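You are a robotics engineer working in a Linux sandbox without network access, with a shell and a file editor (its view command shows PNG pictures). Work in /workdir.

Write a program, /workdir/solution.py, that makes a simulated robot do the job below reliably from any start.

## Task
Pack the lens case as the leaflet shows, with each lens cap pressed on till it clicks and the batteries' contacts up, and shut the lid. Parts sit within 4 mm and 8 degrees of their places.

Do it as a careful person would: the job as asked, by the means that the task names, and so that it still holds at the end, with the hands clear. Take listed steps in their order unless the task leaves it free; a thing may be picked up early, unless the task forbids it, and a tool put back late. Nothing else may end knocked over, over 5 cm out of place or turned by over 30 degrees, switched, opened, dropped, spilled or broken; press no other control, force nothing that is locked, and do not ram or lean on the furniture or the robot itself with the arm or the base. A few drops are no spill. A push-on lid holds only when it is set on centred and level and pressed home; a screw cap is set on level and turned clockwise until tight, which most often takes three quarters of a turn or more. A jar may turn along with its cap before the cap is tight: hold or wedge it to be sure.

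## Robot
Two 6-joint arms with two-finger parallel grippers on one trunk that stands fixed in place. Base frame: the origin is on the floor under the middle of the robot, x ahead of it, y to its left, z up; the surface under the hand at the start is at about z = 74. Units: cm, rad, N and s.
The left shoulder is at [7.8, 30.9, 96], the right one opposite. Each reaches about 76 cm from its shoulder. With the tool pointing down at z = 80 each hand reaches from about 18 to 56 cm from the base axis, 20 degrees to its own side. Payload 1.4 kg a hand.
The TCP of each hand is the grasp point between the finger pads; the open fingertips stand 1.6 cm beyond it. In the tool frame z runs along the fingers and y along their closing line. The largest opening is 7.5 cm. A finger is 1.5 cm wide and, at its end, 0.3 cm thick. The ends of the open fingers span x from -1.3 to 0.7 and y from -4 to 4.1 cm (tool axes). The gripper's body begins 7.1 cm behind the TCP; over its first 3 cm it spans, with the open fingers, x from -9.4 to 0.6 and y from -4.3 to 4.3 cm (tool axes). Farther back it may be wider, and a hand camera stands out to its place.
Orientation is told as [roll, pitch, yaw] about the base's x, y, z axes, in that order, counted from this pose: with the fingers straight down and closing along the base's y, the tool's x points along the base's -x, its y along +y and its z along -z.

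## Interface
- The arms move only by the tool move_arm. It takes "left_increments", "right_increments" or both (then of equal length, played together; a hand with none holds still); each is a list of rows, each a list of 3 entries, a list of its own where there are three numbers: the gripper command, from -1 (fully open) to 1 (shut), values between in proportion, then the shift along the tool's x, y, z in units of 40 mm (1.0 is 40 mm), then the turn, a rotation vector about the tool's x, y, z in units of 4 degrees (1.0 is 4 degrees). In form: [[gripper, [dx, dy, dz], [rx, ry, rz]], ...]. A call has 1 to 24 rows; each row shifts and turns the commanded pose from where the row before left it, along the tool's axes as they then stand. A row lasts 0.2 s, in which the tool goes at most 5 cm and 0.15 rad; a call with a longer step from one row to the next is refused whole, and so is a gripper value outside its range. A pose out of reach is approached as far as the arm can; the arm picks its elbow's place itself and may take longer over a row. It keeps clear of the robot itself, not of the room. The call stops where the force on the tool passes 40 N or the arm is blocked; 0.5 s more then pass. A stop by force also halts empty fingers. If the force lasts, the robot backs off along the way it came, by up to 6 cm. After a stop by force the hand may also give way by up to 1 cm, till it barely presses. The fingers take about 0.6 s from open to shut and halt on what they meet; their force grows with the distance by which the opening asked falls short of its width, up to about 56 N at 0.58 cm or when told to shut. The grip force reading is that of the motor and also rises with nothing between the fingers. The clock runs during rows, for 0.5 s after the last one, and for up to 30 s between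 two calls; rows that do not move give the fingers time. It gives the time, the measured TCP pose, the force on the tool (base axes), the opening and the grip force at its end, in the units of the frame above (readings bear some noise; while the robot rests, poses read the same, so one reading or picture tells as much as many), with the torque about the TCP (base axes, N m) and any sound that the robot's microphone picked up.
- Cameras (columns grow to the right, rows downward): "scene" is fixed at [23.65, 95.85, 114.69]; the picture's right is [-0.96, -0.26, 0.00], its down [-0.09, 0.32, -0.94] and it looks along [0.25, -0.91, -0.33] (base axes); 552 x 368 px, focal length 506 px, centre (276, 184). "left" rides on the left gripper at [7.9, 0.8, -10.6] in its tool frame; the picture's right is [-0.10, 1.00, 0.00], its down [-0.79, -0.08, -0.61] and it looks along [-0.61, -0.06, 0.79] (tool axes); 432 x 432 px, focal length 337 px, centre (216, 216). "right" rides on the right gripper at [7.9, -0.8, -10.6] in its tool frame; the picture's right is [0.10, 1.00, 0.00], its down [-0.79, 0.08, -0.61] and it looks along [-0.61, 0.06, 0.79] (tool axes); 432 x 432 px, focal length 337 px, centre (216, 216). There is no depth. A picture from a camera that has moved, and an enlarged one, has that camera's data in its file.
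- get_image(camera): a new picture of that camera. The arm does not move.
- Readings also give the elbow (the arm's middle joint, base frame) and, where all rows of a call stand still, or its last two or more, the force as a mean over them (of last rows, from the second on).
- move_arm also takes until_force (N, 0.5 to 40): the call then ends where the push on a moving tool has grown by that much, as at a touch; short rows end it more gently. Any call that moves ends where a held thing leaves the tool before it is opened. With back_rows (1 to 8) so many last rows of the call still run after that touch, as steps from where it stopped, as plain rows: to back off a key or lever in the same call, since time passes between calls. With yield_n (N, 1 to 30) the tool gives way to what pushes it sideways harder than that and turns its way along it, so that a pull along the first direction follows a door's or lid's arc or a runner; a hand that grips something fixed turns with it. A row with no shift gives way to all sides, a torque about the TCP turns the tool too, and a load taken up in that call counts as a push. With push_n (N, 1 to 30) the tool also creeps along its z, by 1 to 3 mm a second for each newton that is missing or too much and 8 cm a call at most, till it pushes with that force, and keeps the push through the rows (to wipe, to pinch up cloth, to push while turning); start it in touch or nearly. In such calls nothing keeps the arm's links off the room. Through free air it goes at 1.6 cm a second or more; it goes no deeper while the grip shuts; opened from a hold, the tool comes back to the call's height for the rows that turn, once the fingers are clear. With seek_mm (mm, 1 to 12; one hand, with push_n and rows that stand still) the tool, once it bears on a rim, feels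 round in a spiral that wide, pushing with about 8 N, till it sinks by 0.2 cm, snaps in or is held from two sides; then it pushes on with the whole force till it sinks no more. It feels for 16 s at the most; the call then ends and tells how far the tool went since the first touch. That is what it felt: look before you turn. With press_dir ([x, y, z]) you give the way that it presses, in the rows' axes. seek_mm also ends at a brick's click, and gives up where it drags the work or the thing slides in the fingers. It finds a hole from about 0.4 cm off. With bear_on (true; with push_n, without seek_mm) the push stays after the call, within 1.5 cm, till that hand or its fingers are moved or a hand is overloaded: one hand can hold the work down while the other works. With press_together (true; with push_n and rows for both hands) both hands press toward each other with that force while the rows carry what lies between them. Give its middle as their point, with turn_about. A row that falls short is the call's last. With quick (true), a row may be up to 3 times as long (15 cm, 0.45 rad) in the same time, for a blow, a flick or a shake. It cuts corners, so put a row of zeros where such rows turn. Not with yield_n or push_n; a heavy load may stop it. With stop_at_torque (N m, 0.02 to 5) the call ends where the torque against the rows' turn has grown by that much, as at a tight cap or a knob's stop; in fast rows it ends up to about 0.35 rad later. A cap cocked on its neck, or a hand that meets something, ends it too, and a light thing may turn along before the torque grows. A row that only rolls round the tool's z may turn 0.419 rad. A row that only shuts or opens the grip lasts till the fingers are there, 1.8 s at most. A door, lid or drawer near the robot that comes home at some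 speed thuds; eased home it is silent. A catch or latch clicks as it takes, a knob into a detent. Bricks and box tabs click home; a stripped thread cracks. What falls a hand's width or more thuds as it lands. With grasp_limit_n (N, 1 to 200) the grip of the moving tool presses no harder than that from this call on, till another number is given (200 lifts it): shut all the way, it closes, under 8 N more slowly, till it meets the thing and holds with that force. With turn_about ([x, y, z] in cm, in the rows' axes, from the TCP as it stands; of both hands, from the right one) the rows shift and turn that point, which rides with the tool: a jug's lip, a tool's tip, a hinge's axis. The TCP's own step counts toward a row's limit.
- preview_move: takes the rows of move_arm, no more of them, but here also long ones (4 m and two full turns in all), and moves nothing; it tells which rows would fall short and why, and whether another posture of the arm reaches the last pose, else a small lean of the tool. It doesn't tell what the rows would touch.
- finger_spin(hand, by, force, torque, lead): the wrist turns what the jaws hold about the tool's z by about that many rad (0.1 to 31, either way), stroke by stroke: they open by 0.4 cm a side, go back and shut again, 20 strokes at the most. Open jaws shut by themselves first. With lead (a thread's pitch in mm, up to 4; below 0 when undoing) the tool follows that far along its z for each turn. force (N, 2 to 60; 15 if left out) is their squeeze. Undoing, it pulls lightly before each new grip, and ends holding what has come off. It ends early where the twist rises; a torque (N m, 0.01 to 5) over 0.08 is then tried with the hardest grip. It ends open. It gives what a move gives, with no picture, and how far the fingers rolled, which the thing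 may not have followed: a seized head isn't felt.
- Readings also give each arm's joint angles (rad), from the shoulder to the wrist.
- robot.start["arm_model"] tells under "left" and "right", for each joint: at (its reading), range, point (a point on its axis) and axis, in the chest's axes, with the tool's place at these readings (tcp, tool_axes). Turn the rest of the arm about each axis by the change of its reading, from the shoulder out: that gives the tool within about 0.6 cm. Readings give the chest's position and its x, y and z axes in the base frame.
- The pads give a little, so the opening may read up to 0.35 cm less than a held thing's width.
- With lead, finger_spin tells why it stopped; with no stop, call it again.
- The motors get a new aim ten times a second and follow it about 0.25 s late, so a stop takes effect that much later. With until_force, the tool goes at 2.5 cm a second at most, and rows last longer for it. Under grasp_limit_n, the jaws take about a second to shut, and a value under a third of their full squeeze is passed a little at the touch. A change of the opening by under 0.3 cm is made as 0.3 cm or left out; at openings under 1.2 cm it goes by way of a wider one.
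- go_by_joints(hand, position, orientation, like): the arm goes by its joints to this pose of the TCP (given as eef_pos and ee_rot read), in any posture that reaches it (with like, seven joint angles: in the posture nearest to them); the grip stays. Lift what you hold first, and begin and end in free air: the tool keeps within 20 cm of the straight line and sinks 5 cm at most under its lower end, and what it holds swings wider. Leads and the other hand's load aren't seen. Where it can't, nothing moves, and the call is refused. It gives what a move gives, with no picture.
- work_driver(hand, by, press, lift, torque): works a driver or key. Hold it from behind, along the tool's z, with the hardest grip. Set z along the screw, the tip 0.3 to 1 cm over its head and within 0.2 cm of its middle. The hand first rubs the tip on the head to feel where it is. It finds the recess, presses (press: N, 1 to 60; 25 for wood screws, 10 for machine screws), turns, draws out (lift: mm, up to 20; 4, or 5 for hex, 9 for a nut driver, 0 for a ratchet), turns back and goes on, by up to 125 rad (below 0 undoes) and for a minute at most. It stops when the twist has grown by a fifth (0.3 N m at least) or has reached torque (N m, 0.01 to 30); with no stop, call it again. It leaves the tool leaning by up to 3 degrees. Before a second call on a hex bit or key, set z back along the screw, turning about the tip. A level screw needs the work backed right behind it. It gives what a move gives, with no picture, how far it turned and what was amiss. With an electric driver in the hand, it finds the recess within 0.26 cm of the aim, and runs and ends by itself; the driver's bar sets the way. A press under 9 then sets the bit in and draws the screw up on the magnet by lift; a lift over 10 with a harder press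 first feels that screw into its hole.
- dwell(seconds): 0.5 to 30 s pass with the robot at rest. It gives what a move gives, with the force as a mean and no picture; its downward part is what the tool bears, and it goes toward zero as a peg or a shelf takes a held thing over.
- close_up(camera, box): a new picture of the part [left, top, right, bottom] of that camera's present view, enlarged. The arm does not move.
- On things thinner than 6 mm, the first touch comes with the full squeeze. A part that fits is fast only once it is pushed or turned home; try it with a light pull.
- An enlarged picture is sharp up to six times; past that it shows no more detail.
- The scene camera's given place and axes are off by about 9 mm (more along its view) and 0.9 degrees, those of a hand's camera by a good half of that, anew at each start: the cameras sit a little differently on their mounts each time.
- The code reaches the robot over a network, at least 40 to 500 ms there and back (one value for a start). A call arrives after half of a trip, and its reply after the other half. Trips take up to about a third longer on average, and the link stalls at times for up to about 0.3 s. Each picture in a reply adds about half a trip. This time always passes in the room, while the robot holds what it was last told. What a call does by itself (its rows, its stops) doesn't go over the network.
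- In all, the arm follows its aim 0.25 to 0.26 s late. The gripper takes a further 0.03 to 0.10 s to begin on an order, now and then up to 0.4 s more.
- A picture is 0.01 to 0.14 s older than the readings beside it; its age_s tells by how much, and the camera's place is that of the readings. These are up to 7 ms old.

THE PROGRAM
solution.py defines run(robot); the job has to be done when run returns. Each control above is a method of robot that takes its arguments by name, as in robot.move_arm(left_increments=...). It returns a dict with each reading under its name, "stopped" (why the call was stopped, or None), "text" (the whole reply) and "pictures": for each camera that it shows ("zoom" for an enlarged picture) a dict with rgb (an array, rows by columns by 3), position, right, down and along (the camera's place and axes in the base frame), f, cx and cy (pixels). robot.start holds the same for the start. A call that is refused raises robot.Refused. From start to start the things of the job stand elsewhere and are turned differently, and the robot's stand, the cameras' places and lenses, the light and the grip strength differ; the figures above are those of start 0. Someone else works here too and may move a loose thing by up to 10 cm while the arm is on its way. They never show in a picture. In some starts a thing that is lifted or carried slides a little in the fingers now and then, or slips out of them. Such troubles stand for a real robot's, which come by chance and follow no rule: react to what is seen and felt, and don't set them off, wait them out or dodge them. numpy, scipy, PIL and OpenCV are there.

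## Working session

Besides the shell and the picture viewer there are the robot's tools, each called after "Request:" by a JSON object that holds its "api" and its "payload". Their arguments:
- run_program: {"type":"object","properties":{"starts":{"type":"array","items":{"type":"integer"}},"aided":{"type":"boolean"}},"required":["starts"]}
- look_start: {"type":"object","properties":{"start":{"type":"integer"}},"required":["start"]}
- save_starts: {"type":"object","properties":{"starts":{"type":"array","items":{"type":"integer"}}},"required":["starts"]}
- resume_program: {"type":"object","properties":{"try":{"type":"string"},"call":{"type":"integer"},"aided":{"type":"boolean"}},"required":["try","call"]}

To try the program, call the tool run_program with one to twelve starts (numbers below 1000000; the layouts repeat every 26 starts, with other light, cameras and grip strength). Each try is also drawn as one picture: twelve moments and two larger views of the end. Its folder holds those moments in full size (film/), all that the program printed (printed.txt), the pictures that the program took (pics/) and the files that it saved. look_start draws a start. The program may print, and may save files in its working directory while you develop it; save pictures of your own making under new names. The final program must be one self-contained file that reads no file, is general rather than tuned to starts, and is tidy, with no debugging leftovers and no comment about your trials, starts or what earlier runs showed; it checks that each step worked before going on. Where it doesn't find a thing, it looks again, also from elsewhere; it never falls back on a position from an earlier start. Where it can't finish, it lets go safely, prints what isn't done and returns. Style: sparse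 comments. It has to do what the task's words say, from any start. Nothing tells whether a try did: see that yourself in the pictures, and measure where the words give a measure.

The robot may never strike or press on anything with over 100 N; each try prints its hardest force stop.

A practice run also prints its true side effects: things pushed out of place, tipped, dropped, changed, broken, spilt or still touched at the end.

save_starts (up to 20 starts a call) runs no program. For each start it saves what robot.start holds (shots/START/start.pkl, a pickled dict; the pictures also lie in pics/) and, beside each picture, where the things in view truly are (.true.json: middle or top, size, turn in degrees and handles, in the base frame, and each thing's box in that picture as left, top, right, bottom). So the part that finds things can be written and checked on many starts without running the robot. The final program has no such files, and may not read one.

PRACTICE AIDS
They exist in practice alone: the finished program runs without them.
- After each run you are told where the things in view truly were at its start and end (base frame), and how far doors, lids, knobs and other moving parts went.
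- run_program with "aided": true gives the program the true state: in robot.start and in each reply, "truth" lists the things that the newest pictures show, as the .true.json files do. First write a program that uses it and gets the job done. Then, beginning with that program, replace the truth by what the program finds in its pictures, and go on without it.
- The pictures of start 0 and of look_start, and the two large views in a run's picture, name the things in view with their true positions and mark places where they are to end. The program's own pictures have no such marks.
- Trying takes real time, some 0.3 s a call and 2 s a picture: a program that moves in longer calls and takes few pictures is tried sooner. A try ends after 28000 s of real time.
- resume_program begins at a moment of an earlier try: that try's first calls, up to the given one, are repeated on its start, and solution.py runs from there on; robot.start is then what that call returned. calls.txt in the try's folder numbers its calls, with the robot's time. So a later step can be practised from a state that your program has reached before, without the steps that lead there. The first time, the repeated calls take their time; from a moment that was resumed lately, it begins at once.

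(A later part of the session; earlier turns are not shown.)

```bash
cd /workdir; cat src/d_world.py
```

```text
# What is known of the table and of the arms' own errors.

class Calibration:
    """Kalman filter over the case's x, y and yaw and, for each arm, the errors of its joints, base and camera."""

    SIGMA = [0.01, 0.008, 0.008, 0.035, 0.025, 0.04] + [0.9, 0.35, 0.2, 0.003, 0.007, 1e-4] + [0.35, 0.35, 0.65] + [0.004] * 3
    BASE_TILT = -1 * DEG

    def __init__(self):
        self.x = np.zeros(39)
        self.forget()

    def forget(self):
        self.P = doubt(2, 2, 0.1, *self.SIGMA * 2)

    def errors(self, side, x=None):
        return (self.x if x is None else x)[12 - 9 * side:30 - 9 * side].reshape(3, 6)

    def base(self, side, x=None):
        foot = shift(6, 30 * side, 96)
        return foot @ from_twist(self.errors(side, x)[1]) @ turn(1, self.BASE_TILT) @ inv(foot)

    def tool(self, side, q, x=None):
        return self.base(side, x) @ fk(side, q + self.errors(side, x)[0])

    def joints(self, side, T):
        """The joint readings at which the tool truly is at T."""
        return ik(side, inv(self.base(side)) @ T) - self.errors(side)[0]

    def mount(self, side, x=None):
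        return camera_mount(side) @ from_twist(self.errors(side, x)[2])

    def case(self, x=None):
        return flat(*(self.x if x is None else x)[:3], FOAM)

    def put_case(self, pose, sigma):
        self.x[:3] = pose[0, 3], pose[1, 3], yaw_of(pose)
        self.P[:3, :] = self.P[:, :3] = 0
        self.P[:3, :3] = doubt(sigma, sigma, sigma / 15)

    def expect(self, side, relative):
        """A relative pose as the filter expects it, its derivative by the state, and its covariance."""
        T, H = relative(self.x), np.zeros((6, len(self.x)))
        for k in np.r_[:3, 12 - 9 * side:30 - 9 * side]:
            H[:, k] = to_twist(inv(T) @ relative(self.x + 1e-4 * np.eye(len(self.x))[k])) / 1e-4
        joints = H[:, 12 - 9 * side:18 - 9 * side]
        return T, H, H @ self.P @ H.T + 0.0022 ** 2 * joints @ joints.T + doubt(0.03, 0.03, 0.05, 0.002, 0.002, 0.002)

    def learn(self, expected, fit):
        T, H, S = expected
        change, gain = to_twist(inv(T) @ fit.pose), self.P @ H.T @ np.linalg.inv(S)
        if change @ np.linalg.solve(S, change) > 60:
            return False
        self.x += gain @ change
        self.P -= gain @ (S - fit.doubt) @ gain.T
        return True


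def peaks(poses, scores, apart, count, least):
    chosen = []
    while len(chosen) < count and len(scores) and scores.max() > least:
        chosen.append(poses[scores.argmax()])
        far = norm(poses[:, :2, 3] - chosen[-1][:2, 3]) > apart
        poses, scores = poses[far], scores[far]
    return chosen


def best_near(view, model, pose, half, step, yaws, gap):
    x, y, yaw = grid(span(half, step), span(half, step), yaws)
    poses = pose @ flat(x, y, yaw, 0)
    scores = match(view, model, poses, gap)
    return poses[scores.argmax()], scores.max()


class World:
    def __init__(self):
        self.calibration = Calibration()
        self.parts = make_parts()
        self.rack = Thing('rack', '', (13, 7.2, 2), rack_edges(0.4), rack_edges(1.6), 0.8, np.pi)
        self.leaflet, self.table, self.case_known, self.lid, self.empty = None, None, False, LID_OPEN, []
        # How far the case may have gone since it was last seen.
        self.adrift = 0.0

    @property
    def case(self):
        return self.calibration.case()

    def solids(self, skip=(), case=None, lid=None):
        case = self.case if case is None else case
        solids = [t.solid(None if t.seat is None else case @ t.seat) for t in self.parts + [self.rack]
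                  if t.pose is not None and t not in skip]
        if self.case_known:
            solids += case_solids(case, self.lid if lid is None else lid)
        if self.leaflet is not None:
            solids += [Solid(self.leaflet @ SHEET, (-21, 21), (-15, 15), (-1, 0.1), owner='leaflet'),
                       Solid(self.leaflet, (-21, 21), (11, 19.5), (0, 20), owner='leaflet')]
        return [s for s in solids if s.owner not in skip]

    def leaflet_outline(self):
        if self.leaflet is None:
            return np.zeros((0, 4))
        x, y = grid(span(21, 1.5), (-0.5, 8))
        return np.c_[apply(self.leaflet, np.c_[x, y, 0 * x])[:, :2], 0 * x + 0.5, 3.5 + 2 * y]

    def in_sight(self, eye, points, skip=(), margin=0.1, solids=None):
        clear = np.ones(points.shape[:-1], bool)
        for solid in self.solids(skip) if solids is None else solids:
            clear &= ~solid.blocks(eye, points, margin)
        return clear

    def unhidden(self, view, model, pose, skip):
        clear = self.in_sight(view.pose[:3, 3], apply(pose, model.place), skip)
        return Edges(model.rows[clear]) if clear.sum() > 8 else None

    def visible(self, view, thing, pose):
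        """The thing's edges that nothing hides; the rack's go together with those of the filters in it."""
        model = self.unhidden(view, thing.model, pose, (thing,))
        for part in self.racked() if model and thing is self.rack else ():
            own = part.pose is not None and self.unhidden(view, part.model, part.pose, (part,))
            model = Edges(model.rows, own.moved(part.slot)) if own else model
        return model

    def see_fingers(self, view):
        """Finds how the camera sits on its mount, from the outline of the open fingers."""
        side = view.arm.side
        expected = self.calibration.expect(side, lambda x: inv(self.calibration.mount(side, x)))
        poses = shift(*grid(span(1.6, 0.08), span(1.6, 0.08), span(2.4, 0.24))) @ expected[0]
        start = poses[match(view, FINGER_EDGES, view.pose @ poses, 0.1).argmax()]
        fit = Fit(view, FINGER_EDGES, start, (0.3, 0.2, 0.1, 0.08), expected[2], expected[0])
        return fit.support > 0.7 and self.calibration.learn(expected, fit)

    def see_case(self, view):
        """Fits the case near where it is expected. Gives its pose as this picture has it, or None."""
        cal, side = self.calibration, view.arm.side
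        if self.shown(view) < 18:
            return None
        expected = cal.expect(side, lambda x: inv(cal.tool(side, view.q, x) @ cal.mount(side, x)) @ cal.case(x))
        T, _, S = expected
        model = self.unhidden(view, CASE_EDGES, self.case, ('case',))
        unsure = np.sqrt(max(S[0, 0], S[1, 1]))
        start, _ = best_near(view, model, self.case, min(3 * unsure + 0.5, 5), 0.25,
                             span(min(3 * np.sqrt(S[5, 5]), 0.2), 0.025), 0.22)
        fit = Fit(view, model, inv(view.pose) @ start, (0.5, 0.3, 0.15, 0.08)[int(unsure < 0.4):], S, T)
        labels = (model.step[fit.index].sum(1) > 0).sum()
        clear = fit.support > 0.55 and labels >= (30 if unsure > 0.5 else 12) or fit.support > 0.8 and unsure < 0.5
        return fit.world if clear and fit.count >= 16 and cal.learn(expected, fit) else None

    def search_case(self, views):
        """Looks for the coloured labels anywhere, and tries the case at every turn about each."""
        guesses, before, known = [], self.case, self.case_known
        for view in views:
            spots = self.spots(view, FOAM, 0.45, 0, ())
            for colour, at in (('green', (LENSES['green'][2], 0.7)), ('blue', (FILTERS['blue'], -7.34))):
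                blob = Edges(marking(circle(0, 0, 0, 0.6, 8), ON_TABLE[colour]))
                for spot in peaks(spots, match(view, blob, spots, 0.55), 2.5, 4, 0.3):
                    x, y, yaw = grid(span(0.7, 0.7), [0], span(np.pi, 3 * DEG))
                    poses = spot @ turn(2, yaw) @ shift(x - at[0], y - at[1])
                    pose = poses[match(view, CASE_EDGES, poses, 0.35).argmax()]
                    guesses.append((view, *best_near(view, CASE_EDGES, pose, 0.6, 0.3, span(3 * DEG, 1.5 * DEG), 0.3)))
        for view, pose, score in sorted(guesses, key=lambda g: -g[2])[:6]:
            self.calibration.put_case(pose, 2.0)
            self.case_known = True
            if score > 0.25 and self.see_case(view) is not None:
                return True
        self.calibration.put_case(before, 2.0)
        self.case_known = known
        return False

    def calibrate(self, views, fingers):
        """The second round starts afresh from the first one's result, so that an early misfit doesn't stay."""
        for again in (False, True):
            if again:
                self.calibration.forget()
                for view in fingers:
                    self.see_fingers(view)
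            for view in sorted(views, key=self.shown, reverse=True):
                self.see_case(view)

    def shown(self, view):
        clear = self.in_sight(view.pose[:3, 3], apply(self.case, CASE_EDGES.place), ('case',))
        return (clear & np.isfinite(view.colours(self.case, CASE_EDGES.place)[:, 0])).sum()

    def spots(self, view, z, step, height, solids, around=None, within=0.0):
        """Places on the table whose point at this height the picture shows."""
        x, y = grid(np.arange(21, 82, step), np.arange(-62, 62, step))
        points = np.c_[x, y, 0 * x + z + height]
        if around is not None:
            points = points[norm(points[:, :2] - around[:2]) < within]
        eye = view.pose[:3, 3]
        uv = view.pixels(apply(inv(view.pose), points))
        keep = np.all((uv > 0) & (uv < view.size - 1), 1) & (norm(points - eye) < 62)
        points, uv = points[keep], uv[keep].astype(int)
        points = points[np.isfinite(view.log[uv[:, 1], uv[:, 0], 0])]
        for solid in solids:
            points = points[~solid.blocks(eye, points) & (solid.distance(points - [0, 0, height - 0.5]) > 0.8)]
        return shift(points[:, 0], points[:, 1], z)

    def search_leaflet(self, views):
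        model, views = leaflet_edges(), [view.without(case_solids(self.case)) for view in views]
        x, y, yaw = grid(np.arange(48, 82, 1.2), np.arange(-55, 56, 1.6), np.radians(np.arange(-126, -53, 6)))
        poses = flat(x, y, yaw)
        for gap, half, step in ((1.2, 1.6, 0.4), (0.6, 0.6, 0.2), (0.4, 0, 1)):
            total, middles = np.zeros(len(poses)), (poses @ [5, 3.4, 6.6, 1])[:, :3]
            for view in views:
                near = np.flatnonzero(np.all(np.abs(view.pixels(apply(inv(view.pose), middles)) - view.centre) < 230, 1))
                total[near] += np.maximum(match(view, model, poses[near], gap) - 0.3, 0)
            best = poses[total.argmax()]
            x, y, yaw = grid(span(half, step), span(half, step), span(3 * half * DEG, 3 * step * DEG))
            poses = best @ flat(x, y, yaw, 0)
        self.leaflet = best if total.max() > 0.7 else None

    def measure_table(self, views):
        """Bounds within which there surely is table: its front edge as seen, else as far as things stand on it."""
        corners = np.vstack([s.corners() for s in self.solids(('lid', 'leaflet'))])[:, :2]
        self.table = np.array([corners.min(0), corners.max(0)])
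        y, xs = span(50, 2), np.arange(14, self.table[0, 0] + 1.5, 0.4)
        edge = Edges(marking((np.c_[0 * y, y, 0 * y], EY, -EX), (-1, -0.2, 0.6)))
        scores = sum(match(view, edge, flat(xs, 0), 0.5) for view in views)
        if scores.max() > 2.5:
            self.table[0, 0] = xs[scores.argmax()]

    def fit_standing(self, view, thing, pose, hue=0.3):
        """Fits a thing that stands upright at about this pose; None if the picture doesn't show it there."""
        model = self.visible(view, thing, pose)
        if model is None:
            return None
        fit = Fit(view, model, inv(view.pose) @ pose, (0.3, 0.15, 0.08),
                  doubt(0.5, 0.5, 0.15, 0.008, 0.008, 0.1 if thing.period else 0.001))
        fit.seen *= len(model.rows) / len(thing.model.rows)
        if fit.seen < 0.3 or fit.count < 10 or not thing.painted(view, model, fit, hue):
            return None
        fit.thing, fit.view = thing, view
        # A narrow gap tells a thing's sharp edges from the soft ones of a patch of light.
        sharp = match(view, model, fit.world[None], max(0.04, 1.5 * norm(fit.pose[:3, 3]) / view.f))[0]
        fit.merit = max(sharp, 0) * fit.support * min(fit.seen + 0.2, 1)
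        return fit

    def refit(self, view, thing, pose, within):
        model = self.visible(view, thing, pose)
        if model is None:
            return None
        for step in (within / 7, within / 30):
            pose, _ = best_near(view, model, pose, 7 * step, step, span(step * bool(thing.period), step / 4), max(step, 0.1))
        fit = self.fit_standing(view, thing, pose, 0.55)
        if fit and thing.close is not thing.model:
            # Against sunlit table a pale part's outline steps the other way.
            fit.merit = max(fit.merit, fit.support * match(view, thing.close, fit.world[None], 0.05)[0] - 0.15)
        return fit

    def sightings(self, view, things, around=None, within=0.0):
        """Every place where this picture seems to show one of these things."""
        found, spots = [], {}
        big = [s for s in self.solids() if isinstance(s.owner, str)]
        for thing in {t.name: t for t in things}.values():
            step = 1.1 * thing.gap
            if thing.kind not in spots:
                spots[thing.kind] = self.spots(view, TABLE, step, 0.8 * thing.size[2], big, around, within)
            poses = thing.plausible(view, spots[thing.kind])
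            many = 1 if thing.colour in ('red', 'green') else 3
            for pose in peaks(poses, match(view, thing.rough, poses, thing.gap), 2.5, many, 0.3):
                pose, score = best_near(view, thing.model, pose, step, step / 3, span(0.12 * bool(thing.period), 0.04), 0.17)
                found.append(self.fit_standing(view, thing, pose) if score > 0.25 else None)
        return [fit for fit in found if fit and fit.merit > 0.15]

    def assign(self, fits, things):
        """Gives the things, the surest first, the places on which their sightings agree; yields each with its votes."""
        fits = list(fits)
        while True:
            solids, names = self.solids(), [t.name for t in things if t.pose is None]
            fits = [f for f in fits if f.thing.name in names and not self.proved_empty(f.world[:3, 3])
                    and all(s.distance(f.world[:3, 3] + EZ * 0.7) > 0.3 * f.thing.size[1] for s in solids)]
            groups = [[g for g in fits if g.thing.name == f.thing.name and norm(g.world[:2, 3] - f.world[:2, 3]) < 1.2]
                      for f in fits]
            votes = [sum(g.merit ** 3 for g in group) for group in groups]
            if not fits or max(votes) < 0.1:
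                return
            group = groups[int(np.argmax(votes))]
            best = max(group, key=lambda f: f.merit / norm(f.pose[:3, 3]))
            thing = next(t for t in things if t.name == best.thing.name and t.pose is None)
            thing.pose = level(best.world, TABLE)
            yield thing, max(votes)
            fits = [f for f in fits if f not in group]
            if thing is self.rack and thing.pose is not None:
                self.fill_rack([f.view for f in group])

    def proved_empty(self, point):
        return sum(norm(point[:2] - place) < 1.5 for place in self.empty) >= 2

    def floor(self, points):
        return np.where(case_solids(self.case)[0].distance(points * [1, 1, 0] + (FOAM - 1) * EZ) < 0, FOAM - 0.15, TABLE)

    def without_others(self, view, part):
        """The picture without the other parts, except for a cap's own lens, on which it may lie."""
        return view.without([s for s in self.solids(self.mates(part)) if s.owner in self.parts])

    def mates(self, part):
        return [part] + [p for p in self.parts if part.kind == 'cap' and p.colour == part.colour and p.seat is not None]

    def tumbled_scores(self, view, part, middles, attitudes):
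        """For each place of the part's middle and each attitude, how well the picture shows it so."""
        model = part.any_side(12)
        chunks = [shift(*chunk.T)[:, None] @ attitudes for chunk in np.array_split(middles, len(middles) // 40 + 1)]
        return np.vstack([match(view, model, poses.reshape(-1, 4, 4), 0.4).reshape(poses.shape[:2]) for poses in chunks])

    def tumbled_poses(self, view, part, middle, within):
        """The likely poses of a part whose middle shows near this point, with their scores."""
        across = apply(view.pose, np.c_[tuple(grid(span(within, 0.35), span(within, 0.35), [0]))]) - view.pose[:3, 3]
        scores = self.tumbled_scores(view, part, middle + across, part.attitudes())
        poses, chosen = shift(*(middle + across)[scores.argmax(0)].T) @ part.attitudes(), []
        # Poses in which the part could lie still on a level surface come first.
        for pose in poses[np.argsort(-scores.max(0) - 0.2 * is_square(poses))]:
            if len(chosen) < 36 and not any(is_square(pose) == is_square(other) and lean_of(inv(pose) @ other) < 0.4
                                            and (not part.period or abs(pose[:3, 0] @ other[:3, 0]) > 0.9) for other in chosen):
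                chosen.append(pose)
        return climb(view, part.any_side(24), np.array(chosen), part.middle,
                     [(0.3, 0.12), (0.2, 0.08), (0.15, 0.06), (0.1, 0.04), (0.08, 0.03), (0.06, 0.02)])

    def grounded(self, view, part, poses):
        """The poses moved along the line of sight till the part touches the surface under it."""
        middles = (poses @ part.middle)[..., :3, 3]
        rays = middles - view.pose[:3, 3]
        return shift(*(rays.T * (self.floor(middles) - part.lowest(poses)) / rays.T[2])) @ poses

    def tumbled_sightings(self, view, part, within):
        """Poses near its last place in which this picture seems to show the part, the likeliest first."""
        standing = self.sightings(view, [part], part.last_pose[:3, 3], within) if part.kind != 'filter' else []
        found = [(0.5 + fit.merit, fit.world) for fit in standing]
        view, solids = self.without_others(view, part), [s for s in self.solids() if isinstance(s.owner, str)]
        spots = np.vstack([self.spots(view, floor, 0.55, part.size.min() / 3 + 0.8, solids[floor > TABLE:],
                                      part.last_pose[:3, 3], within) for floor in (TABLE, FOAM - 0.15)])[:, :3, 3]
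        spots, attitudes = spots[spots[:, 2] == self.floor(spots)], part.attitudes()
        attitudes = (shift(z=-part.lowest(attitudes)) @ attitudes)[is_square(attitudes) | (not part.period)]
        if len(spots):
            rough = self.tumbled_scores(view, part, spots, attitudes)
            for middle in peaks(shift(*spots.T) @ attitudes[rough.argmax(1)] @ part.middle, rough.max(1), 3, 6, 0.3):
                poses, scores = self.tumbled_poses(view, part, middle[:3, 3], 0.35)
                found.append((scores.max(), self.grounded(view, part, poses[scores.argmax()])))
        return [pose for score, pose in sorted(found, key=lambda f: -f[0]) if score > 0.5]

    def make_out(self, views, part):
        """Finds how the part lies from close pictures taken from different sides; says if they agree on it."""
        if part.kind == 'battery' and lean_of(part.pose) < 0.1:
            fits = [self.refit(view, part, part.pose, 1.2) for view in views]
            if all(fit and fit.merit > 0.4 for fit in fits):
                self.lay(part, fits[-1].world)
                return True
        views = [self.without_others(view, part) for view in views]
        poses, scores = self.tumbled_poses(views[0], part, (part.pose @ part.middle)[:3, 3], 2.1)
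        best = np.argsort(-scores)[:18]
        poses = np.vstack([poses, self.grounded(views[0], part, poses[best])])
        found, scores = [poses], [np.r_[scores, scores[best]]]
        for view in views[1:]:
            poses, score = climb(view, part.any_side(24), poses, part.middle,
                                 [(0.7, 0), (0.4, 0), (0.25, 0.01), (0.12, 0.01), (0.08, 0.01), (0.06, 0.01)])
            found, scores = found + [poses], scores + [score]
        merit = (np.mean(scores, 0) + np.min(scores, 0)) / 2
        best = np.argmax(merit + 0.05 * is_square(poses))
        pose, marked = poses[best], True
        if part.kind == 'battery':
            ends = part.middle @ turn(0, np.array([0, np.pi])) @ inv(part.middle)
            marks = sum(match(view, battery_marks(), seen[best] @ ends, 0.07) for view, seen in zip(views, found))
            pose, marked = pose @ ends[marks.argmax()], marks.max() > 0.12
        if merit[best] < 0.48 or not (marked and part.shows_paint(views[-1], pose)):
            return False
        lower = self.grounded(views[-1], part, pose)
        self.lay(part, lower if is_square(pose) and abs((lower - pose)[2, 3]) < 1.1 else pose)
        return True

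    def lay(self, part, pose):
        """Takes a part to be at this pose, and to rest on the surface under it if it nearly does."""
        if part.period:
            pose = min(pose @ twins(part), key=lean_of)
        elif abs(pose[2, 2]) < 0.99:
            pose = pose @ turn(2, np.arctan2(pose[2, 1], pose[2, 0]))
        upright = lean_of(pose) < 0.12
        racked = upright and part.kind == 'filter' and self.rack.pose is not None and self.rack.solid().distance(pose[:3, 3]) < 0
        floor = TABLE + RACK_FLOOR if racked else self.floor((pose @ part.middle)[:3, 3])
        rests = (is_square(pose) or upright) and abs(part.lowest(pose) - floor) < 0.9
        part.tumbled = not (rests and upright and floor < FOAM - 1)
        part.pose = shift(z=rests * (floor - part.lowest(pose))) @ pose if part.tumbled else level(pose, floor)
        part.slot = inv(self.rack.pose) @ part.pose if racked and not part.tumbled else None

    def refit_tumbled(self, view, part, within):
        view, model = self.without_others(view, part), part.any_side(48)
        model = self.unhidden(view, model, part.pose, (part, *self.parts)) or model
        poses, scores = climb(view, model, part.pose[None].repeat(6, 0), part.middle,
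                              [(within / 2, 0.04), (0.3, 0.04), (0.15, 0.03), (0.1, 0.02)])
        pose, square = poses[scores.argmax()], is_square(part.pose)
        # The distance is taken more from what was known than from the size in the picture.
        ray = (pose @ part.middle)[:3, 3] - view.pose[:3, 3]
        pose = shift(*ray / ray[2] * (part.pose @ part.middle - pose @ part.middle)[2, 3]) @ pose
        fit = Fit(view, model, inv(view.pose) @ pose, (0.25, 0.15, 0.08),
                  outer_doubt(pose, 0.4, 0.4, *((0.15, 0.002, 0.002) if square else (0.3, 0.04, 0.04)), 0.06))
        return fit if fit.support > 0.55 and fit.count > 20 else None

    def seated(self, view, part, seat):
        """Whether the picture shows the part in this seat rather than raised out of it or not at all."""
        pose, model = self.case @ seat, part.close
        x, y, z = grid(span(0.48, 0.08), span(0.48, 0.08), np.arange(-0.3, DEPTH + 0.3, 0.1))
        scores = match(view, self.unhidden(view, model, pose, (part,)) or model, pose @ shift(x, y, z), 0.08)
        return scores[z < 0.65].max() > max(0.5, scores.max() - 0.08)

    def fill_rack(self, views):
        """Tells the filters in the rack's three slots apart by how warm their colour is.
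        A rack that is found anew is taken to have turned as little as its shape allows."""
        pose, before = self.rack.pose, self.rack.last_pose
        if before is not None:
            return self.move(self.rack, pose @ turn(2, np.pi * (pose[:3, 0] @ before[:3, 0] < 0)))
        top, slots = np.c_[tuple(grid([0], span(2, 0.5), [4.95]))], shift(RACK_SLOTS, 0, RACK_FLOOR)
        logs = [np.vstack([view.colours(pose @ slot, top) for view in views]) for slot in slots]
        warmth = [np.nan_to_num(log[:, 0] - log[:, 2]).sum() / (np.isfinite(log[:, 0]).sum() + 1) for log in logs]
        for colour, slot in zip(('blue', 'grey', 'orange'), slots[np.argsort(warmth)]):
            self.part('filter', colour).slot = slot
        self.move(self.rack, pose)

    def racked(self):
        return [p for p in self.parts if p.slot is not None]

    def move(self, thing, pose):
        """Notes a thing's new pose, or with None that it has gone."""
        for part in self.racked() if thing is self.rack else ():
            part.pose = None if pose is None else pose @ part.slot
        thing.last_pose, thing.pose = thing.pose if pose is None else thing.last_pose, pose

    def missing(self):
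        return [t for t in self.loose() + [self.rack] if t.pose is None and t.slot is None]

    def loose(self, kind=None):
        return [p for p in self.parts if p.seat is None and kind in (None, p.kind)]

    def free_seats(self, part):
        return [seat for seat in part.seats() if not any(np.array_equal(seat, p.seat) for p in self.parts)]

    def part(self, kind, colour):
        return next(p for p in self.parts if (p.kind, p.colour) == (kind, colour))
```

```bash
cd /workdir; python dev/drags.py 28 | tail -90; cat dev/dbg.py | head -120
```

```text
028_start0 r 10.3         len 3 reach 31 way.rad -0.2 tilt 180 roll 0.0 z 77.3 Fmax 19 off 8.1 moved 2.5/1.9 
028_start4 r 11.18        len 3 reach 35 way.rad +0.6 tilt 180 roll 0.0 z 77.2 Fmax 13 off 6.5 moved 3.6/2.8 
028_start6 r 10.3         len 3 reach 42 way.rad +1.0 tilt 180 roll 0.0 z 77.9 Fmax 12 off 13.8 moved 3.7/2.9 STOP
031_start8 l -3.42        len 11 reach 55 way.rad -0.4 tilt 180 roll 0.0 z 76.8 Fmax 11 off 6.9 moved 9.4/9.7 
032_start20 l -10.72       len 5 reach 51 way.rad -0.8 tilt 180 roll 0.0 z 76.8 Fmax 10 off 7.2 moved 4.5/4.5 
034_start13 r 10.3         len 3 reach 36 way.rad -0.8 tilt 180 roll 0.0 z 77.5 Fmax 10 off 6.6 moved 1.6/3.0 
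034_start13 r 10.3         len 3 reach 35 way.rad -1.0 tilt 180 roll 0.0 z 77.5 Fmax 9 off 7.2 moved 2.4/2.3 
034_start17 l 3.88         len 3 reach 48 way.rad +0.4 tilt 180 roll 0.0 z 77.3 Fmax 9 off 5.3 moved 2.0/2.9 
034_start21 r 10.3         len 5 reach 44 way.rad -0.7 tilt 180 roll 0.0 z 77.8 Fmax 9 off 5.4 moved 2.9/2.9 
034_start22 r 3.5          len 3 reach 39 way.rad -0.4 tilt 180 roll 0.0 z 77.5 Fmax 9 off 4.8 moved 2.6/2.7 
034_start9 r 11.18        len 3 reach 32 way.rad +1.0 tilt 180 roll 0.0 z 77.3 Fmax 10 off 9.5 moved 7.4/3.0 
046_start10 r 10.3         len 9 reach 38 way.rad +0.4 tilt 180 roll 0.0 z 77.8 Fmax 10 off 5.1 moved 5.9/5.4 
046_start10 r 10.3         len 3 reach 43 way.rad +1.0 tilt 180 roll 0.0 z 77.9 Fmax 10 off 5.8 moved 3.0/2.0 
046_start10 r 3.5          len 11 reach 48 way.rad -0.4 tilt 180 roll 0.0 z 77.5 Fmax 12 off 7.4 moved 10.1/9.3 
046_start10 r 3.5          len 5 reach 42 way.rad +0.5 tilt 180 roll 0.0 z 78.2 Fmax 11 off 8.1 moved 7.2/4.2 STOP
047_start10 r 10.3         len 7 reach 42 way.rad -0.9 tilt 180 roll 0.0 z 76.9 Fmax 11 off 6.6 moved 8.1/6.3 
047_start10 r 10.3         len 7 reach 33 way.rad -0.5 tilt 180 roll 0.0 z 77.6 Fmax 9 off 4.1 moved 4.1/5.8 
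047_start10 r 10.3         len 3 reach 33 way.rad -0.7 tilt 180 roll 0.0 z 77.6 Fmax 8 off 4.3 moved 2.3/2.9 
050_start49 l 10.3         len 7 reach 63 way.rad -1.0 tilt 34 roll -1.6 z 77.8 Fmax 6 off 13.2 moved 0.5/4.8 STOP
050_start49 l 10.3         len 9 reach 62 way.rad -1.0 tilt 34 roll -1.6 z 77.7 Fmax 8 off 12.8 moved 0.6/6.0 STOP
050_start49 l 3.5          len 7 reach 63 way.rad -0.7 tilt 34 roll -1.6 z 77.7 Fmax 14 off 13.8 moved 0.4/7.0 STOP
050_start49 l 3.5          len 5 reach 63 way.rad -0.7 tilt 35 roll -1.6 z 77.7 Fmax 10 off 12.0 moved 0.3/5.0 STOP
050_start51 r 10.3         len 5 reach 35 way.rad -0.8 tilt -3 roll -0.0 z 77.6 Fmax 8 off 4.6 moved 3.4/2.9 
052_start58 r 10.3         len 3 reach 42 way.rad +1.0 tilt 1 roll -0.0 z 78.2 Fmax 12 off 8.7 moved 3.9/2.9 
052_start62 r 10.3         len 9 reach 38 way.rad +0.4 tilt 2 roll -0.0 z 78.0 Fmax 9 off 6.5 moved 5.8/5.4 
052_start62 r -10.72       len 11 reach 58 way.rad -0.9 tilt 28 roll 0.7 z 77.0 Fmax 10 off 14.7 moved 5.9/6.5 STOP
052_start62 r 10.3         len 5 reach 40 way.rad -0.2 tilt 3 roll -0.0 z 77.7 Fmax 9 off 4.7 moved 4.7/4.4 
052_start62 r 10.3         len 7 reach 39 way.rad +0.6 tilt 3 roll -0.0 z 78.3 Fmax 13 off 8.2 moved 5.9/7.0 
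052_start65 r 10.3         len 3 reach 36 way.rad -1.0 tilt 2 roll -0.1 z 77.7 Fmax 14 off 9.7 moved 1.7/2.7 
053_start60 r 3.5          len 11 reach 64 way.rad -1.0 tilt 30 roll 1.5 z 78.1 Fmax 13 off 13.1 moved 0.3/9.5 STOP
053_start60 r 3.5          len 11 reach 64 way.rad -1.0 tilt 31 roll 1.5 z 78.2 Fmax 9 off 12.9 moved 0.2/9.5 STOP
053_start60 r 3.5          len 11 reach 64 way.rad -1.0 tilt 32 roll 1.5 z 78.1 Fmax 5 off 9.9 moved 0.1/9.5 STOP
053_start60 r 3.5          len 11 reach 63 way.rad -1.0 tilt 31 roll 1.5 z 78.1 Fmax 5 off 10.4 moved 0.2/9.5 STOP
053_start69 l 3.88         len 3 reach 48 way.rad +0.4 tilt 9 roll -0.3 z 77.2 Fmax 10 off 5.1 moved 3.1/2.9 
053_start72 l -10.72       len 5 reach 52 way.rad -1.0 tilt 19 roll 0.0 z 76.8 Fmax 10 off 8.8 moved 4.2/4.9 
053_start73 r 10.3         len 5 reach 44 way.rad -0.7 tilt 2 roll 0.0 z 77.7 Fmax 7 off 4.4 moved 2.7/2.9 
053_start76 r 10.3         len 3 reach 32 way.rad -0.6 tilt 4 roll 0.1 z 77.6 Fmax 7 off 4.0 moved 2.2/1.7 
053_start78 r 10.3         len 3 reach 31 way.rad -0.2 tilt 1 roll -0.0 z 77.6 Fmax 9 off 4.2 moved 1.5/1.9 
# ---- development appendix ----
import json as _json, time as _time, pickle as _pickle, traceback as _tb, os as _os
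np.set_printoptions(precision=2,suppress=True,linewidth=200)
class Spy:
    def __init__(s,r): s.r=r;s.start=r.start;s.Refused=r.Refused;s.n=0;s.t=0;s.truth={};s.last=r.start;s.note(r.start)
    def note(s,x):
        s.now=x.get('truth') or getattr(s,'now',[])
        new={}
        if x.get('truth'): print(_json.dumps([s.n,s.t,[{k:t[k] for k in('name','centre','yaw','tilt','foot_top_z','now') if k in t} for t in x['truth']]]),file=open('truth.jsonl','a'))
        for t in x.get('truth') or []: new.setdefault(t['name'],[]).append(t)
        for n,l in new.items():
            s.truth[n]=l+[o for o in s.truth.get(n,[]) if n=='camera battery' and len(l)<2 and norm(np.subtract(o['centre'],l[0]['centre']))>3][:1]
    def __getattr__(s,name):
        def f(**k):
            x=getattr(s.r,name)(**k);s.n+=1;s.t=x.get('t',s.t);s.note(x)
            if 't' in x: s.last=x
            if name!='get_image' and name!='close_up' and JOB is not None:
                for a in JOB.arms:
                    if a.name+'_increments' in k:
                        c=copy.copy(a);c.read(x);rows=k[a.name+'_increments']
                        print(s.n,round(s.t,1),a.name,len(rows),'at',c.tool[:3,3],'off',fk(a.side,c.q)[:3,3]-a.aim[:3,3],'F',c.force,'w',c.width,{q:v for q,v in k.items() if 'incr' not in q},file=open('trace.txt','a'))
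                        odd=[l for l in x['text'].splitlines() if not l.startswith(('t:','left_','right_','chest','left joints allow','right joints allow'))]
                        print('      q',c.q,'lead',a.lead,' | '.join(odd)[:600],file=open('trace.txt','a'))
            for l in x['text'].splitlines():
                if any(w in l.lower() for w in('sound','heard','click','thud','left the','slip')): log('TEXT',l[:200])
            if x.get('stopped'): log('STOP',x['stopped'][:130])
            if x.get('pictures'): s.pic=list(x['pictures'].values())[0]
            return x
        return f
SPY=None;JOB=None
def log(*a): print(f'[{SPY.n} {SPY.t:.0f}s]',*a,file=open('log.txt','a'))
def tname(t): return {'lens':f'{t.colour}-ringed lens','cap':f'{t.colour} lens cap','battery':'camera battery','rack':'filter rack','filter':f'{t.colour} filter'}[t.kind]
def true_case():
    c=SPY.truth['lens case'][0];return flat(*c['centre'][:2],c['yaw']*DEG,FOAM)@shift(y=1.3)
def true_poses(t): return [flat(*x['centre'][:2],x['yaw']*DEG,x['foot_top_z'][0]) for x in SPY.truth.get(tname(t),[])]
def true_err(t):
    if t.pose is None: return 'none'
    if not true_poses(t) or 'lens case' not in SPY.truth: return '?'
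    G=JOB.world.case@inv(true_case());return round(float(min(norm((G@P)[:2,3]-t.pose[:2,3]) for P in true_poses(t))),2)
_vi=View.__init__
def _v(s,p,a): _vi(s,p,a);s.rgb=np.asarray(p['rgb']);s.n=SPY.n
View.__init__=_v
def snap(v,items,tag):
    im=np.ascontiguousarray((255*(v.rgb/255.)**.7).astype(np.uint8));im[np.isnan(v.log[...,0])&(np.indices(im.shape[:2]).sum(0)%12==0)]=0
    for m,T,idx in items:
        for pts,col in((m.place[m.facing(inv(T)[:3,3])],(255,0,255)),(m.place[idx] if len(idx) else m.place[:0],(0,255,255))):
            uv=v.pixels(apply(T,pts))
            for p in uv[np.isfinite(uv[:,0])]:
                if abs(p).max()<3000: cv2.circle(im,(int((p[0]-.5)*16),int((p[1]-.5)*16)),14,col,-1,16,4)
    cv2.putText(im,f'{v.n} {tag}',(4,424),0,0.5,(255,255,0),1,16);_os.makedirs('dbg',exist_ok=True);cv2.imwrite(f'dbg/{v.n:04d}_{tag.split()[0]}.jpg',im[...,::-1])
_fi=Fit.__init__
def _f(s,view,model,*a,**k): _fi(s,view,model,*a,**k);s.model=model;view.last=s
Fit.__init__=_f
def traced(cls,name,after):
    old=getattr(cls,name)
    def new(s,*a,**k):
        r=old(s,*a,**k);after(s,r,*a,**k);return r
    setattr(cls,name,new)
def _refit(s,r,view,thing,pose,within):
    f=getattr(view,'last',None);tag=f'refit {thing.name} '+(f'm{r.merit:.2f} s{r.support:.2f} moved {r.world[:3,3]-pose[:3,3]}' if r else 'NONE')
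    snap(view,[(f.model,f.pose,f.index)] if f else [],tag);log(' ',tag);dump(view,'refit',part=thing.name,pose=pose,within=within)
traced(World,'refit',_refit)
def save_state(j,fn=None):
    w=j.world;_pickle.dump(dict(x=w.calibration.x,P=w.calibration.P,leaflet=w.leaflet,lid=w.lid,table=w.table,things=[(t.pose,t.seat) for t in w.parts+[w.rack]],extra=[(t.slot,t.tumbled,t.last_pose) for t in w.parts+[w.rack]],truth=SPY.truth,n=SPY.n,
        lens={a.name:a.lens for a in j.arms},grip=[a.grip for a in j.arms],more={k:getattr(j,k,None) for k in('hopeful','peeked')}),open(fn or f'state{SPY.n}.pkl','wb'))
def load_state(cls,robot,fn):
    global SPY,JOB
    S=_pickle.load(open(fn,'rb'));SPY=Spy(robot);SPY.start=dict(robot.start,pictures={h:robot.get_image(camera=h)['pictures'][h] for h in('left','right')});SPY.n=S['n'];SPY.truth=S['truth'];JOB=j=cls(SPY);w=j.world
    w.calibration.x,w.calibration.P,w.leaflet,w.lid,w.case_known=S['x'],S['P'],S['leaflet'],S['lid'],True
    w.table=S.get('table',np.array([[25.,-40],[70,40]]))
    for t,(p,k) in zip(w.parts+[w.rack],S['things']):
        t.pose=p;t.seat=None if k is None or k is False else min(t.seats(),key=lambda a:norm((w.case@a-p)[:2,3])) if k is True else k
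    for t,e in zip(w.parts+[w.rack],S.get('extra',[])): t.slot,t.tumbled,t.last_pose=e
    for a,g in zip(j.arms,S['grip']): a.grip=g
    j.__dict__.update(S.get('more',{}))
    return j
def dump(v,tag,**k):
    _os.makedirs('views',exist_ok=True);w=JOB.world
    _pickle.dump(dict(png=cv2.imencode('.jpg',v.rgb,[cv2.IMWRITE_JPEG_QUALITY,97,cv2.IMWRITE_JPEG_SAMPLING_FACTOR,0x111111])[1],f=v.f,centre=v.centre,q=v.q,width=v.width,side=v.arm.side,x=w.calibration.x.copy(),truth=SPY.now,known=SPY.truth,things=[(t.pose,t.seat) for t in w.parts+[w.rack]],extra=[(t.slot,t.tumbled,t.last_pose) for t in w.parts+[w.rack]],leaflet=w.leaflet,lid=w.lid,**k),open(f'views/{v.n:04d}_{tag}.pkl','wb'))
_ch=Hands.check_hold
def _check(s,arm,view=None):
    old=arm.hold;view=view or s.view(arm,arm.held.solid(arm.tool@arm.hold).corners(0.6));r=_ch(s,arm,view);f=view.last;new=arm.hold
    snap(view,[(f.model,f.pose,f.index)],f'hold s{f.support:.2f} n{f.count}');dump(view,'hold',part=arm.held.name,first=arm.first_hold,old=old,new=new)
    d=to_twist(shift(z=-1.1)@new@inv(arm.first_hold)@shift(z=1.1))
    log(f'  hold s{f.support:.2f} n{f.count} w{arm.width} shift',d[:3],'turn',d[3:]/DEG);return r
Hands.check_hold=_check
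_sc=World.see_case
def _see(s,view):
    r=_sc(s,view)
    if s.table is not None: dump(view,'case',case=r)
    if s.table is not None and r is None: log('  case unseen, shown',s.shown(view),_sys._getframe(1).f_code.co_name)
    return r
World.see_case=_see
```

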